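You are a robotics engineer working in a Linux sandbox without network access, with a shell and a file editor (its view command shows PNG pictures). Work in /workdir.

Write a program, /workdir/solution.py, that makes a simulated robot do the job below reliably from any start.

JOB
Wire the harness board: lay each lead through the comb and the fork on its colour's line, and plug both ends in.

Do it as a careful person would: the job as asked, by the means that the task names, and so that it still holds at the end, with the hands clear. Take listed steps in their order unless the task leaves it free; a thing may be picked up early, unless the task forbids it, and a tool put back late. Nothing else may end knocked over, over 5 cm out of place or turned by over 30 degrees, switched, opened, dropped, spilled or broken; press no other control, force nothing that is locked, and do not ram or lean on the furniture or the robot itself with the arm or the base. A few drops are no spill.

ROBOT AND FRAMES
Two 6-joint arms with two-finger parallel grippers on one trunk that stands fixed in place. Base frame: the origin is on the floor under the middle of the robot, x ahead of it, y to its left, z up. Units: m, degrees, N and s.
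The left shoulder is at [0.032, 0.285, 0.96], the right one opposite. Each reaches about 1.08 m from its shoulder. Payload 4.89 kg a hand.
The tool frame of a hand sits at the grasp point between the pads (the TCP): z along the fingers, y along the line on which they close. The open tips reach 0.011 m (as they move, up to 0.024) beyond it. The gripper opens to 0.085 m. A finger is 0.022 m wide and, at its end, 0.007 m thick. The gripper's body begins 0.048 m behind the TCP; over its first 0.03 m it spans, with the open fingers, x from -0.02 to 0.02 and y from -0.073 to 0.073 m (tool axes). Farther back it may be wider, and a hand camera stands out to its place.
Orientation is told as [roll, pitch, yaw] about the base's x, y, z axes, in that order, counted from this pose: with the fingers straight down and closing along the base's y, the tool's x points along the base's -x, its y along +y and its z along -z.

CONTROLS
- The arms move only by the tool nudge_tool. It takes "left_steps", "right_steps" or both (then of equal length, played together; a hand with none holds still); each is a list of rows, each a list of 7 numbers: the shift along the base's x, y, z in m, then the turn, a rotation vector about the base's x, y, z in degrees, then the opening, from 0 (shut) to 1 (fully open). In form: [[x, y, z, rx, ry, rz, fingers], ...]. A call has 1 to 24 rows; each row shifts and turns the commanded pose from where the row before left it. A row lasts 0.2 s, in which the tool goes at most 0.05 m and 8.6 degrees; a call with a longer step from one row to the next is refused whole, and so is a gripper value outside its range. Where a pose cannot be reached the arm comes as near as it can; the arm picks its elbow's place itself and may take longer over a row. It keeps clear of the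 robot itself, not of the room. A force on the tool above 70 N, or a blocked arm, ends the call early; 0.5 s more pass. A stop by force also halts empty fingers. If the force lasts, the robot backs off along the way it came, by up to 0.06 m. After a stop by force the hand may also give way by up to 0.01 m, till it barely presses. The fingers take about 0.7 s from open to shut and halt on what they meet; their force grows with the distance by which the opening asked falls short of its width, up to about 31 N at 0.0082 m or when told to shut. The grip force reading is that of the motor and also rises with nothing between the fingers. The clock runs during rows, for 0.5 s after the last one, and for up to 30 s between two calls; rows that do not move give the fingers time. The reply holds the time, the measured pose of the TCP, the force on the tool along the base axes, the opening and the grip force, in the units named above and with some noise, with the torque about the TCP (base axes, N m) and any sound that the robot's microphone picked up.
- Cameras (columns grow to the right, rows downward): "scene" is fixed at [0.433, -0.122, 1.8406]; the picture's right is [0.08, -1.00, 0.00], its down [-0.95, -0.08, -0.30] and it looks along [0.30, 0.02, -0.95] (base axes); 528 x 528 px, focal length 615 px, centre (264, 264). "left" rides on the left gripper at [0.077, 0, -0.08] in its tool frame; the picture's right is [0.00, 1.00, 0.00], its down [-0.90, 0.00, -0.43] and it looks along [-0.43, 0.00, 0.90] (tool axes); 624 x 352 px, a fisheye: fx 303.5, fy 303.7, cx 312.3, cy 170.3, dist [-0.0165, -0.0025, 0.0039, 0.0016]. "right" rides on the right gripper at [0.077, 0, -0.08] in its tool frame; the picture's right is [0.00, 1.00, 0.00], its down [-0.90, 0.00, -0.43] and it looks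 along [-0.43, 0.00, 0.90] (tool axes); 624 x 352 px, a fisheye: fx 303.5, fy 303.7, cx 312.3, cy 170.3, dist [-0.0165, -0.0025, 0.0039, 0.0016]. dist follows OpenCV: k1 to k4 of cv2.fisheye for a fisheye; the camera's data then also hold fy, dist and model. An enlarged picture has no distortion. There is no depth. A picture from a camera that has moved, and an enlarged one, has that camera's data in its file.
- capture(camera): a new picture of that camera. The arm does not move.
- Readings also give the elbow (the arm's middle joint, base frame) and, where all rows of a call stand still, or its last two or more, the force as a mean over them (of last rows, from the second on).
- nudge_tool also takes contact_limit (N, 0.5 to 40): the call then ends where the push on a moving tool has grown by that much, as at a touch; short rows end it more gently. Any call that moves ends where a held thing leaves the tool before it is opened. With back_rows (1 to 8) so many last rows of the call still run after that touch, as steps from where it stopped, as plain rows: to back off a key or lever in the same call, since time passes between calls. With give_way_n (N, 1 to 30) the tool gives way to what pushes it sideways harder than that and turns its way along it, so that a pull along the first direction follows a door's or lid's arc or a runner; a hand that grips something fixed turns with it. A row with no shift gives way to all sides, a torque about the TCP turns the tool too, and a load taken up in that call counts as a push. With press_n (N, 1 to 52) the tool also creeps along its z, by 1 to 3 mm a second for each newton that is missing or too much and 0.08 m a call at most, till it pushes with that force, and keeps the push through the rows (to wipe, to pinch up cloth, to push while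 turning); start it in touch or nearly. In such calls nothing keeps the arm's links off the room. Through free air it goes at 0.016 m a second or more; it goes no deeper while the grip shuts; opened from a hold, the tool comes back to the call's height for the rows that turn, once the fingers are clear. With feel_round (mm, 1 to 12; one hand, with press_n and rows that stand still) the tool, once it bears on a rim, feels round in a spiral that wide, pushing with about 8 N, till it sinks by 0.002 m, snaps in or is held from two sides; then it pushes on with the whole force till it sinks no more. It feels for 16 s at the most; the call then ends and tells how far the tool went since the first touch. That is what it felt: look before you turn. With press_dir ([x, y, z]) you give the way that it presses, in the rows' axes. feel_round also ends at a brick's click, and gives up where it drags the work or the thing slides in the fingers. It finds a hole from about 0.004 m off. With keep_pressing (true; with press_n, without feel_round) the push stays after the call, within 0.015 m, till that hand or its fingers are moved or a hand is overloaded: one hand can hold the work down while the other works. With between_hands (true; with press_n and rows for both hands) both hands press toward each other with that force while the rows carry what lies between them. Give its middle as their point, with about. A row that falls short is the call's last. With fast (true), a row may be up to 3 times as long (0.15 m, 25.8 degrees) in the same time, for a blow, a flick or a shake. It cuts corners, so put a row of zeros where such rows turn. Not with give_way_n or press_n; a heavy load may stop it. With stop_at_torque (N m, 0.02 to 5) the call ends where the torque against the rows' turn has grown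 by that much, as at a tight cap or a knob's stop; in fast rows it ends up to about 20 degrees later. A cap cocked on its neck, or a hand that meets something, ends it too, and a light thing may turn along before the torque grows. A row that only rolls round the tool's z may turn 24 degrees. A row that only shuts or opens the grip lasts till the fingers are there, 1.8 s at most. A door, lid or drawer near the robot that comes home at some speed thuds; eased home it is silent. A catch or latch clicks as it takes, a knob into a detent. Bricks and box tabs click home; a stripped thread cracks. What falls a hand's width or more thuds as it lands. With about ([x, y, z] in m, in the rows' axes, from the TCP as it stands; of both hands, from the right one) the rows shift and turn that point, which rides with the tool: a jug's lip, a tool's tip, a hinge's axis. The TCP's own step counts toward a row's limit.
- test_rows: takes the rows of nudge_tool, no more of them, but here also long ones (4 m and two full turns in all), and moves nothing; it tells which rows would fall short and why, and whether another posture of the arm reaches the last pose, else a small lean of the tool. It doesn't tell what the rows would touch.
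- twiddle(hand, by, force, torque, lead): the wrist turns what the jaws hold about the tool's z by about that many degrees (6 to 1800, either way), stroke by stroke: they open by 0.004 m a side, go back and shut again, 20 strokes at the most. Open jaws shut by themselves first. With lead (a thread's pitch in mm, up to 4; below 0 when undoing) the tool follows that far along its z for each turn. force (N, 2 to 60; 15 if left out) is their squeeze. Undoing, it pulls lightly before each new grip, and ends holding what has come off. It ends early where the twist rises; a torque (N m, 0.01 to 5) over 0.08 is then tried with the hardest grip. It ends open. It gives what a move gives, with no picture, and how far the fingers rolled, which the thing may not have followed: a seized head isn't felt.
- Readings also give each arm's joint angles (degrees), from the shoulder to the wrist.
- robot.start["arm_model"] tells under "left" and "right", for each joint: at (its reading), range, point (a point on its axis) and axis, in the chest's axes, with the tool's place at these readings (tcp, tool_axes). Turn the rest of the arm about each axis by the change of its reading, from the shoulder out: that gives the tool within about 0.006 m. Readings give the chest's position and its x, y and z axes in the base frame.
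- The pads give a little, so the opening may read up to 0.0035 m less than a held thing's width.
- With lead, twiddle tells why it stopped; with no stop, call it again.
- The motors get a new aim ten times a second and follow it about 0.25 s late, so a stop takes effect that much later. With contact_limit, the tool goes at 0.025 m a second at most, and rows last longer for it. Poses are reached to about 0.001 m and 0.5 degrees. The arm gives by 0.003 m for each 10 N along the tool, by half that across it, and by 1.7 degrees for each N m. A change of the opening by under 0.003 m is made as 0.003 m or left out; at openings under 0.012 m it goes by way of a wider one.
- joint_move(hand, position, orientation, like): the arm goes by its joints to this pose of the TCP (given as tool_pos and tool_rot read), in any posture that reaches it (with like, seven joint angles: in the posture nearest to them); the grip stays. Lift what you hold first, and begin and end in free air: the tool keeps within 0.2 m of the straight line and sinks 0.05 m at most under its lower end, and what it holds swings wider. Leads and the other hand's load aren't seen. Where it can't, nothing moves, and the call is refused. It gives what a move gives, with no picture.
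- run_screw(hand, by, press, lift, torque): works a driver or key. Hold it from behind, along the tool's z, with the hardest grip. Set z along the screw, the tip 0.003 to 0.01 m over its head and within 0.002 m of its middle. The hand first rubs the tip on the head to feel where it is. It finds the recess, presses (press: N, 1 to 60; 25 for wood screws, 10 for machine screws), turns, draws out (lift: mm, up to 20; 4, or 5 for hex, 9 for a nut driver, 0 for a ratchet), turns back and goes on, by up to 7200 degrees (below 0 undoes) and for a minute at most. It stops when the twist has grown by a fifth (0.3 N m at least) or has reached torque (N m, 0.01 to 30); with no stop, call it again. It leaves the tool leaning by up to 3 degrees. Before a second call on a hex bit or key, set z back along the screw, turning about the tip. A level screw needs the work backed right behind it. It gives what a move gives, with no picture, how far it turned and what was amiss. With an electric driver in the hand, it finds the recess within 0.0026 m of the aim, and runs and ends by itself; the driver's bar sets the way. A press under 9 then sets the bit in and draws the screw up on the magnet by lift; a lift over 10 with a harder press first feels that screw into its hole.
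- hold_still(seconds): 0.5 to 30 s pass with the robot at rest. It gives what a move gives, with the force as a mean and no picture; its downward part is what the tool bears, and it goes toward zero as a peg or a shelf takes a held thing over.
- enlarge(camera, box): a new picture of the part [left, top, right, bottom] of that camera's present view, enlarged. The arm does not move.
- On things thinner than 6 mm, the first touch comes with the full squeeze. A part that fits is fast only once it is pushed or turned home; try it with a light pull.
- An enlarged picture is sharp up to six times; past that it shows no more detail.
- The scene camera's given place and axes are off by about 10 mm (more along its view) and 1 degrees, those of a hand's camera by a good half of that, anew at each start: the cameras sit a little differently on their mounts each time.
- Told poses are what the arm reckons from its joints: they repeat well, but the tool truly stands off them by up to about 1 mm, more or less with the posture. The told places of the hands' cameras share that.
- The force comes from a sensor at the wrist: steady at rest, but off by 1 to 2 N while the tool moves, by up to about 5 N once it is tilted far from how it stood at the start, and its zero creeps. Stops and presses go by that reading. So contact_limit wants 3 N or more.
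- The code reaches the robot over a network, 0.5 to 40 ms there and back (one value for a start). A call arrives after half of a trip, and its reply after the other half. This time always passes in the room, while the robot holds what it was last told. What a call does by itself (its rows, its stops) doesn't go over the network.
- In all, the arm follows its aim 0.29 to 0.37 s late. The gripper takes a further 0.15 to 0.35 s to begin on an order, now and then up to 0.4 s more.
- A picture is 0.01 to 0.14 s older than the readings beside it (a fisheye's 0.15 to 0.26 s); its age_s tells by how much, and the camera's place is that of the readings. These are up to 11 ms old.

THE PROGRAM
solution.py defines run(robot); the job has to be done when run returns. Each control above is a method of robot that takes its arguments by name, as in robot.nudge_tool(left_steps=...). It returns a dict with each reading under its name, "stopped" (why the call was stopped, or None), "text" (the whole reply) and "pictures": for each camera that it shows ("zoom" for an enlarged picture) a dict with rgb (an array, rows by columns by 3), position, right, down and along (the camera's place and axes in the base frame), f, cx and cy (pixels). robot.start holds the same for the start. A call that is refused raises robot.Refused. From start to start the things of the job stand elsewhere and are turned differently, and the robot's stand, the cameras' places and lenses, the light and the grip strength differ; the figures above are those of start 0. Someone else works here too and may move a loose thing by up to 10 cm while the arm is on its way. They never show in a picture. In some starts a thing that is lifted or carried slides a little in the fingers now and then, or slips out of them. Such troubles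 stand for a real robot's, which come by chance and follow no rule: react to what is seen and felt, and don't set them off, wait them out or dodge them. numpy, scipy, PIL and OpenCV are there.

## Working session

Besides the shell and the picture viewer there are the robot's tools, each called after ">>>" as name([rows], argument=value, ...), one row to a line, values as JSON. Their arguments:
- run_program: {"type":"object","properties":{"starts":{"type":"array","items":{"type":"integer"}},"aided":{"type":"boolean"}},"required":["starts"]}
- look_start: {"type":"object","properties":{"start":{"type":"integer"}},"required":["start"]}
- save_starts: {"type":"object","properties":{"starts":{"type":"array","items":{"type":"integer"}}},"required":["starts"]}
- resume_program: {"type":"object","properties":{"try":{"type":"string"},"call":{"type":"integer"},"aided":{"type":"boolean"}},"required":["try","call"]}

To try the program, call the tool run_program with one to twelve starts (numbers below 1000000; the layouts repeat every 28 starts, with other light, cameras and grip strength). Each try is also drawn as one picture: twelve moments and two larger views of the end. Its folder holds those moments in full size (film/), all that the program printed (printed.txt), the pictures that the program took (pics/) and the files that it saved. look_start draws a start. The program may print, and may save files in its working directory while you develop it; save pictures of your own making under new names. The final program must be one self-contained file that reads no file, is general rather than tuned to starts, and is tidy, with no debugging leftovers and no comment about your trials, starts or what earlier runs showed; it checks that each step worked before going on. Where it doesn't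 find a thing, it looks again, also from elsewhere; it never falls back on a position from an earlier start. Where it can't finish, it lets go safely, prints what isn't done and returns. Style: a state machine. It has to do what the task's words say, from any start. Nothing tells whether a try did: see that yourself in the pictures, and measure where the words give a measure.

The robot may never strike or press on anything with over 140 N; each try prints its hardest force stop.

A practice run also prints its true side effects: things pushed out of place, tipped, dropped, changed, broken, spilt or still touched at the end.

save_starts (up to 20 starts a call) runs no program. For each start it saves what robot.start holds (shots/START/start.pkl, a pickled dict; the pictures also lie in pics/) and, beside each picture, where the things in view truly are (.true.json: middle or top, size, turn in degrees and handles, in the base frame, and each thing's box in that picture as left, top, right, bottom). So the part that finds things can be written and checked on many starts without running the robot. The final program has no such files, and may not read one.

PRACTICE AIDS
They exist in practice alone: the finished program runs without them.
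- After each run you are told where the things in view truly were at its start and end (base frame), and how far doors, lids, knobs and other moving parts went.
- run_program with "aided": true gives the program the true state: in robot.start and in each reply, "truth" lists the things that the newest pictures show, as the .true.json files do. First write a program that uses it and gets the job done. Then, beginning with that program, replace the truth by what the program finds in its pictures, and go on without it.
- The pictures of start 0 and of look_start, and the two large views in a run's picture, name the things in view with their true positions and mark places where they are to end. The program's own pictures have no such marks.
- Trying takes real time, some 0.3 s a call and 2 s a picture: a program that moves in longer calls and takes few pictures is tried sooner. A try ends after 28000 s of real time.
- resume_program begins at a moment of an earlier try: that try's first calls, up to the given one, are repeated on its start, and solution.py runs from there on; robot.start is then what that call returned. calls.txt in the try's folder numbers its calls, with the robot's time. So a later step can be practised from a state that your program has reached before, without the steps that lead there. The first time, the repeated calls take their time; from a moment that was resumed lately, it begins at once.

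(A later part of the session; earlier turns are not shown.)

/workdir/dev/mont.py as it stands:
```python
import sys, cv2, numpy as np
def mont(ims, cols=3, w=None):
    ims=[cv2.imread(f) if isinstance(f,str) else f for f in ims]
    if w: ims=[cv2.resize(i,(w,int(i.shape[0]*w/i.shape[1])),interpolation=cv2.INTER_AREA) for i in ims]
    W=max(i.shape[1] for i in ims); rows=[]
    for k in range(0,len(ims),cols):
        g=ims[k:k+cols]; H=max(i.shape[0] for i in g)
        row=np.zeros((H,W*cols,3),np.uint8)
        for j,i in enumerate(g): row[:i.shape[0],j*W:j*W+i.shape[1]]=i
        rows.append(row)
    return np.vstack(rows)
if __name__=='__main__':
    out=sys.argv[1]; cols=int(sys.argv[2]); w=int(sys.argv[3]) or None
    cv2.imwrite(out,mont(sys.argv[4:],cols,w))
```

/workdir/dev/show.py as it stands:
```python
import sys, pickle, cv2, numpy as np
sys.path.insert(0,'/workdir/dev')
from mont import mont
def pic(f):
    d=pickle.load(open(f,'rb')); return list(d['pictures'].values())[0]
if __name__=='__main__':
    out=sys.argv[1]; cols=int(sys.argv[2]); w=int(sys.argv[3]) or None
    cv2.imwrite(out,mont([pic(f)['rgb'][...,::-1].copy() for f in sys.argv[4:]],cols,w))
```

View /workdir/view/a.png

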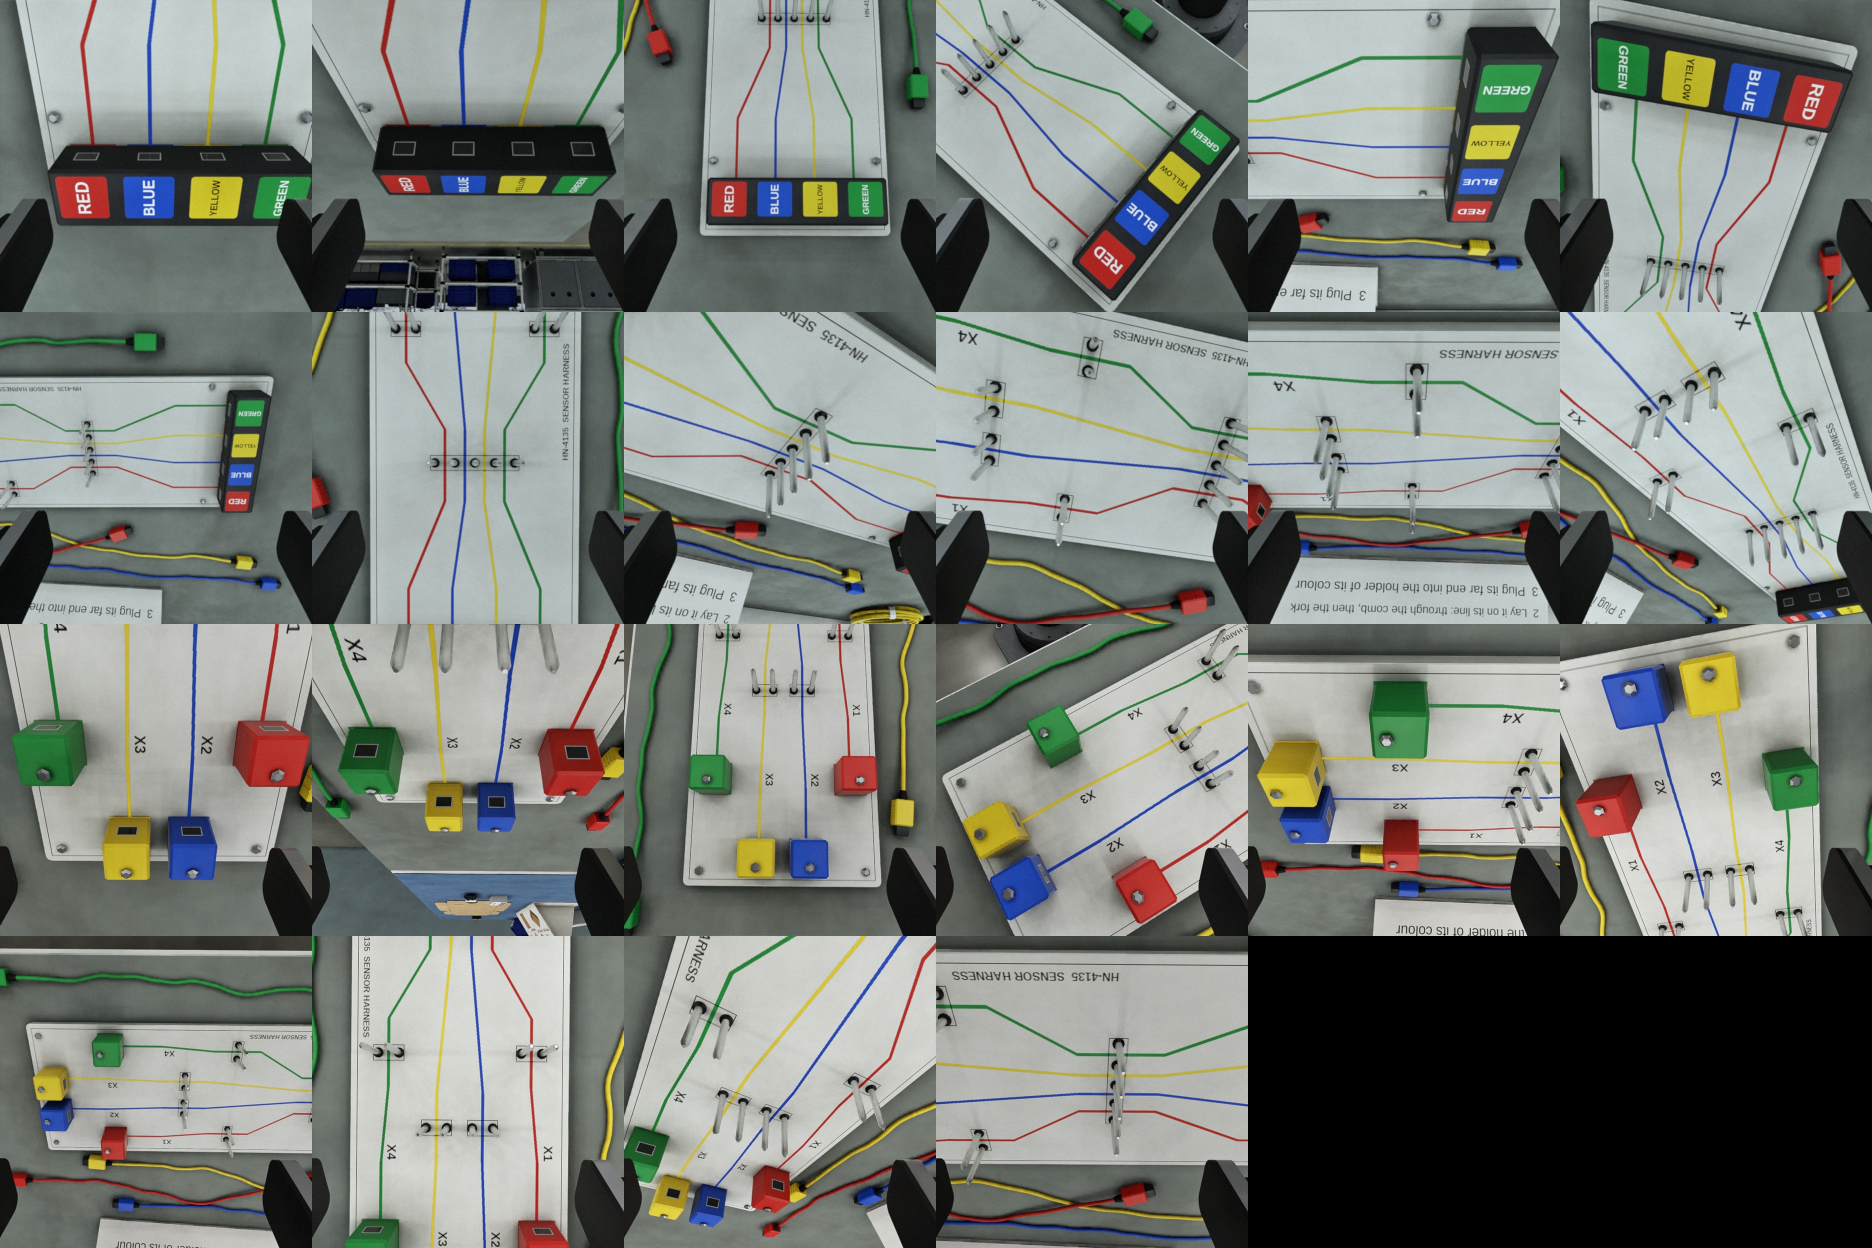

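```bash
cd /workdir; cat > dev/ba1.py <<'EOF'
import sys, pickle, numpy as np, cv2
sys.path.insert(0,'/workdir/dev')
from show import pic
from mont import mont
from scipy.optimize import least_squares
from scipy.spatial.transform import Rotation as Rot
np.set_printoptions(precision=2,suppress=True,linewidth=200)
R0=np.diag([-1.,1,-1]); D='/workdir/runs/005_start0/'
K=['l%d'%i for i in range(12)]+['r%d'%i for i in range(10)]
P={k:pic(D+k+'.pkl') for k in K+['p%d'%i for i in range(7)]}
RT={k:Rot.from_euler('xyz',pickle.load(open(D+k+'.pkl','rb'))['prev'][{'l':'left','r':'right','p':'right'}[k[0]]+'_tool_rot'],degrees=True).as_matrix()@R0 for k in P}
def chroma(rgb):
    r,g,b=[rgb[...,i].astype(np.float32) for i in range(3)]
    return [r-np.maximum(g,b), b-np.maximum(r,g), np.minimum(r,g)-b, g-np.maximum(r,b), 255-(r+g+b)/3, (r+g+b)/3]
CH={k:chroma(P[k]['rgb']) for k in P}
def cam(k,d):
    p=P[k]; C=np.array([p['right'],p['down'],p['along']]).T; Rt=RT[k]
    return p['position']+Rt@d[:3]/1000, Rt@Rot.from_rotvec(d[3:],degrees=True).as_matrix()@Rt.T@C
def proj(k,d,X):
    pos,C=cam(k,d); q=(X-pos)@C; p=P[k]
    return np.c_[p['f']*q[:,0]/q[:,2]+p['cx'],p['f']*q[:,1]/q[:,2]+p['cy']]-0.5
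M=dict(ox=777.7,oy=-50.7,oz=752,yaw=-0.17,r1=60,r2=27,r3=62,r4=68,b1=20,b2=9,b3=20,b4=23,y1=189,y2=110,y3=46,ry4=-14,ry5=-74,ry6=-130,by4=-79,by5=-139,by6=-205,
       lw=14,ly0=258,ly1=287,lz=39,jy=253,jz=22,pw=6.7,ph=5.7,hry=-189,hby=-264,hz=20,bx=88,by0=303,by1=-303)
def feats(m):
    F=[]
    def seg(a,b,kind,c,n,out=None):
        a=np.array(a,float);b=np.array(b,float)
        for t in (np.arange(n)+1.5)/(n+2): F.append((a+(b-a)*t,(b-a)/np.linalg.norm(b-a),kind,c))
    for c,s,p in [(0,1,'r'),(1,1,'b'),(2,-1,'b'),(3,-1,'r')]:
        g=lambda n:m[p+n]*s
        V=[(g('1'),245),(g('1'),m['y1']),(g('2'),m['y2']),(g('2'),m['y3']),(g('3'),m[p+'y4']),(g('3'),m[p+'y5']),(g('4'),m[p+'y6']),(g('4'),m['h'+p+'y']+5)]
        for a,b in zip(V,V[1:]): seg(a+(0,),b+(0,),0,c,10)
        x=g('1'); Q=[(x-m['lw'],m['ly0']),(x+m['lw'],m['ly0']),(x+m['lw'],m['ly1']),(x-m['lw'],m['ly1'])]
        for a,b in zip(Q,Q[1:]+Q[:1]): seg(a+(m['lz'],),b+(m['lz'],),1,c,6)
        for x,y,z,kind in [(g('1'),m['jy'],m['jz'],2),(g('4'),m['h'+p+'y'],m['hz'],3)]:
            Q=[(x-m['pw'],y,z-m['ph']),(x+m['pw'],y,z-m['ph']),(x+m['pw'],y,z+m['ph']),(x-m['pw'],y,z+m['ph'])]
            for a,b in zip(Q,Q[1:]+Q[:1]): seg(a,b,kind,5,4)
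    Q=[(-m['bx'],m['by0'],0),(m['bx'],m['by0'],0),(m['bx'],m['by1'],0),(-m['bx'],m['by1'],0)]
    for a,b,n in zip(Q,Q[1:]+Q[:1],[10,40,10,40]): seg(a,b,4,4,n)
    X=np.array([f[0] for f in F]); T=np.array([f[1] for f in F]); Rb=Rot.from_euler('z',m['yaw'],degrees=True).as_matrix()
    return (X@Rb.T+[m['ox'],m['oy'],m['oz']])/1000, T@Rb.T, np.array([f[2] for f in F]), np.array([f[3] for f in F])
def measure(k,d,X,T,kind,col,rng):
    u=proj(k,d,X); t=proj(k,d,X+T*1e-3)-u; t/=np.linalg.norm(t,axis=1)[:,None]; n=np.c_[-t[:,1],t[:,0]]
    pos,C=cam(k,d); out=[]
    for i in range(len(X)):
        if not(10<u[i,0]<614 and 10<u[i,1]<614): continue
        v=pos-X[i]; dist=np.linalg.norm(v); v/=dist; ppm=P[k]['f']/dist/1000
        if kind[i]==2 and (v[1]>-0.55 or dist>.27): continue
        if kind[i]==3 and (v[1]<0.55 or dist>.27): continue
        if kind[i]>=2 and rng>2: continue
        r=(rng+(2 if kind[i]==0 else 0.7))*ppm
        s=np.arange(-r,r,0.25); g=u[i]+s[:,None,None]*n[i]+np.array([-1.5,0,1.5])[None,:,None]*t[i]
        pr=cv2.remap(CH[k][col[i]],g[...,0].astype(np.float32),g[...,1].astype(np.float32),cv2.INTER_LINEAR).mean(1)
        lo,hi=pr.min(),pr.max()
        if kind[i]==1:
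            if hi<40: continue
            gr=np.gradient(np.maximum(pr,0)); gr=gr*np.sign(pr[-1]-pr[0]) if rng<2 else -gr
            if rng<2 and abs(pr[-1]-pr[0])<40: continue
            j=np.argmax(gr); w=np.clip(gr-.3*gr[j],0,None)*(abs(s-s[j])<2.5)
            if w.sum()<=0: continue
        else:
            base=max(pr[0],pr[-1]); 
            if hi-base<(35 if kind[i]==0 else 15): continue
            w=np.clip(pr-(base+(hi-base)*.4),0,None)
            if np.sum(np.diff((w>0).astype(int))==1)!=1: continue
        out.append((i,*(u[i]+n[i]*(w@s/w.sum())),*n[i],ppm))
    return np.array(out).reshape(-1,6)
if __name__=='__main__':
  he=np.zeros(12); pv=np.zeros((len(K),6))
  for it,rng in enumerate([6,6,4,3,2,1.5,1,0.7]):
    free=['ox','oy','oz','yaw'] if it<2 else [n for n in M if n not in('y1',) and (rng<=2 or n not in('jy','jz','pw','ph','hry','hby','hz','bx','by0','by1'))]
    X,T,kind,col=feats(M); dd=lambda he,pv,j:(he[:6] if K[j][0]=='l' else he[6:])+pv[j]
    ms=[measure(k,dd(he,pv,j),X,T,kind,col,rng) for j,k in enumerate(K)]
    x0=np.r_[he,[M[n] for n in free]]
    sig=np.array([.3,.3,.3,.04,.04,.04]) 
    def blocks(x,pv):
        m=dict(M,**dict(zip(free,x[12:]))); X=feats(m)[0]
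        return X,[(((proj(k,dd(x[:12],pv,j),X[ms[j][:,0].astype(int)])-ms[j][:,1:3])*ms[j][:,3:5]).sum(1)) for j,k in enumerate(K)]
    x=x0.copy()
    for gn in range(5):
        X,bl=blocks(x,pv); r=np.concatenate(bl); J=[]
        for a in range(len(x)):
            y=x.copy(); y[a]+=1e-3; J.append((np.concatenate(blocks(y,pv)[1])-r)/1e-3)
        Jv=np.zeros((len(r),pv.size)); off=np.r_[0,np.cumsum([len(b) for b in bl])]
        for a in range(6):
            q=pv.copy(); q[:,a]+=1e-3; dr=(np.concatenate(blocks(x,q)[1])-r)/1e-3
            for j in range(len(K)): Jv[off[j]:off[j+1],j*6+a]=dr[off[j]:off[j+1]]
        J=np.c_[np.array(J).T,Jv]; sc=max(.3,rng*.6); w=1/(1+(r/sc)**2)/(sc*2)**2
        pr=np.r_[np.tile([1/6]*3+[1/.7]*3,2),np.full(len(free),1/30),np.tile(1/sig,len(K))]**2
        e=np.r_[x[:12],x[12:]-x0[12:],pv.ravel()]
        st=-np.linalg.solve(J.T@(J*w[:,None])+np.diag(pr),J.T@(w*r)+pr*e); x+=st[:len(x)]; pv+=st[len(x):].reshape(-1,6)
    he=x[:12]; M.update(zip(free,x[12:])); print(rng,len(r),np.median(abs(r)),he)
  print({k:round(float(v),2) for k,v in M.items()}); print(pv)
  pickle.dump((M,he,pv),open('/workdir/dev/ba1.pkl','wb'))
EOF
time python3 dev/ba1.py
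```

```text
6 1935 0.6742115707805234 [-1.94 -1.53  4.    0.51 -1.18  0.1  -9.08  6.19 15.29  0.36  0.38 -0.26]
6 3285 0.32226223820166666 [-9.01 -2.33  6.1   0.37 -0.82  0.16 -8.86  6.37 16.98  0.35  0.32 -0.22]
4 3321 0.13446811578799445 [-9.43 -2.42  5.23  0.34 -0.69  0.15 -9.48  6.21 17.44  0.34  0.35 -0.23]
3 3307 0.11366957277148602 [-9.49 -2.39  5.35  0.34 -0.69  0.15 -9.54  6.13 17.55  0.33  0.35 -0.23]
2 4063 0.08918194559147706 [-9.58 -2.35  5.45  0.35 -0.69  0.16 -9.51  5.96 17.5   0.3   0.35 -0.24]
1.5 4074 0.0825830277732229 [-9.61 -2.32  5.47  0.35 -0.69  0.16 -9.52  5.87 17.51  0.29  0.36 -0.24]
1 4079 0.06833564177985527 [-9.65 -2.3   5.52  0.34 -0.68  0.16 -9.54  5.79 17.52  0.29  0.35 -0.24]
0.7 4080 0.06166508849488324 [-9.67 -2.29  5.54  0.34 -0.68  0.16 -9.54  5.74 17.52  0.28  0.35 -0.24]
{'ox': 778.16, 'oy': -50.18, 'oz': 752.15, 'yaw': -0.09, 'r1': 59.97, 'r2': 26.9, 'r3': 62.0, 'r4': 67.79, 'b1': 19.98, 'b2': 8.87, 'b3': 19.98, 'b4': 22.98, 'y1': 189.0, 'y2': 109.22, 'y3': 44.27, 'ry4': -15.54, 'ry5': -75.37, 'ry6': -140.68, 'by4': -80.07, 'by5': -139.38, 'by6': -215.8, 'lw': 15.16, 'ly0': 257.79, 'ly1': 288.16, 'lz': 37.92, 'jy': 253.6, 'jz': 19.64, 'pw': 6.98, 'ph': 4.97, 'hry': -190.25, 'hby': -264.58, 'hz': 19.87, 'bx': 88.98, 'by0': 302.8, 'by1': -303.68}
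[[-0.03 -0.15  0.08 -0.01 -0.    0.03]
 [-0.32 -0.11  0.33 -0.   -0.    0.04]
 [ 0.29 -0.06  0.06 -0.01  0.02 -0.01]
 [ 0.33 -0.12 -0.09 -0.    0.03  0.  ]
 [-0.04 -0.13 -0.05  0.01  0.   -0.  ]
 [ 0.14 -0.13 -0.17  0.04 -0.02  0.  ]
 [-0.04 -0.06  0.05  0.02 -0.   -0.01]
 [ 0.02  0.07 -0.08 -0.   -0.   -0.02]
 [-0.17  0.29 -0.07 -0.02 -0.01 -0.01]
 [ 0.11  0.19 -0.09 -0.    0.   -0.02]
 [ 0.07  0.18  0.09 -0.01  0.01 -0.01]
 [-0.36  0.02 -0.03 -0.01 -0.03  0.01]
 [ 0.02  0.17 -0.02 -0.01 -0.    0.  ]
 [ 0.12  0.26 -0.29 -0.03  0.02 -0.01]
 [-0.24 -0.21  0.35  0.01 -0.02  0.02]
 [-0.3  -0.08 -0.02  0.01 -0.02  0.  ]
 [ 0.43  0.04  0.02  0.    0.02 -0.01]
 [ 0.29  0.08  0.11 -0.01  0.04 -0.01]
 [ 0.05 -0.24  0.27  0.04  0.03 -0.  ]
 [-0.44  0.05 -0.04 -0.02 -0.05  0.03]
 [ 0.02  0.22 -0.25 -0.02 -0.01 -0.  ]
 [ 0.03 -0.26 -0.09  0.03 -0.   -0.02]]
real	0m9.707s
user	0m13.423s
sys	0m0.462s
```

```bash
cd /workdir; cat > dev/ov.py <<'EOF'
from ba1 import *
import itertools
M,he,pv=pickle.load(open('/workdir/dev/ba1.pkl','rb'))
Rb=Rot.from_euler('z',M['yaw'],degrees=True).as_matrix(); O=np.array([M['ox'],M['oy']-.44,M['oz']])
def dd(k): return (he[:6] if k[0]=='l' else he[6:])+(pv[K.index(k)] if k in K else 0)
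def rect(k,o,a,b,ra,rb,s,grid=5,Rb=Rb,O=O):
    A,B=np.meshgrid(np.arange(*ra,1/s),np.arange(*rb,1/s)); X=(np.array(o)+A[...,None]*np.array(a)+B[...,None]*np.array(b)).reshape(-1,3)
    u=proj(k,dd(k),(X@Rb.T+O)/1000).reshape(*A.shape,2).astype(np.float32)
    im=cv2.remap(P[k]['rgb'][...,::-1],u[...,0],u[...,1],cv2.INTER_CUBIC); ov=im.copy()
    for v in range(int(np.ceil(ra[0]/grid))*grid,ra[1],grid):
        x=int((v-ra[0])*s); cv2.line(ov,(x,0),(x,9999),(255,0,255),1)
        if v%(2*grid)==0: cv2.putText(im,str(v),(x,12),0,.4,(255,0,255),1)
    for v in range(int(np.ceil(rb[0]/grid))*grid,rb[1],grid):
        y=int((v-rb[0])*s); cv2.line(ov,(0,y),(9999,y),(255,0,255),1)
        if v%(2*grid)==0: cv2.putText(im,str(v),(0,y),0,.4,(255,0,255),1)
    return cv2.addWeighted(im,.75,ov,.25,0)
if __name__=='__main__':
    ims=[rect('l7',(0,0,0),(1,0,0),(0,1,0),(-50,50),(55,95),6),rect('r7',(0,0,0),(1,0,0),(0,1,0),(-50,50),(-130,-90),6),rect('r7',(0,0,0),(1,0,0),(0,1,0),(0,100),(-65,-25),6),
     rect('r1',(0,-109.5,0),(1,0,0),(0,0,-1),(-50,50),(-55,5),6),rect('l1',(0,254,0),(1,0,0),(0,0,-1),(0,100),(-45,15),6),rect('r1',(0,-189.8,0),(1,0,0),(0,0,-1),(0,100),(-45,15),6),
     rect('r2',(0,0,35),(1,0,0),(0,1,0),(0,100),(-320,-180),6)[:],rect('l2',(0,0,0),(1,0,0),(0,1,0),(0,100),(180,320),6),rect('l2',(0,0,38),(1,0,0),(0,1,0),(0,100),(180,320),6)]
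    cv2.imwrite('/workdir/view/a.png',mont(ims,3))
    Rp=Rot.from_euler('z',178,degrees=True).as_matrix(); Op=np.array([630,-385,747.])
    ims=[rect('p0',(0,0,7),(0,1,0),(1,0,0),(-30,30),(-14,14),10,2,Rp,Op),rect('p0',(0,0,4),(0,1,0),(1,0,0),(-30,30),(-14,14),10,2,Rp,Op),rect('p1',(9,0,0),(0,1,0),(0,0,-1),(-30,30),(-14,14),10,2,Rp,Op),rect('p1',(6,0,0),(0,1,0),(0,0,-1),(-30,30),(-14,14),10,2,Rp,Op),rect('p3',(0,23,0),(1,0,0),(0,0,-1),(-30,30),(-14,14),10,2,Rp,Op),
    rect('l1',(20,254,20),(1,0,0),(0,0,-1),(-15,15),(-7,7),20,1)]
    cv2.imwrite('/workdir/view/b.png',mont(ims,3))
EOF
cd dev; python3 ov.py
```

```text
(no output)
```

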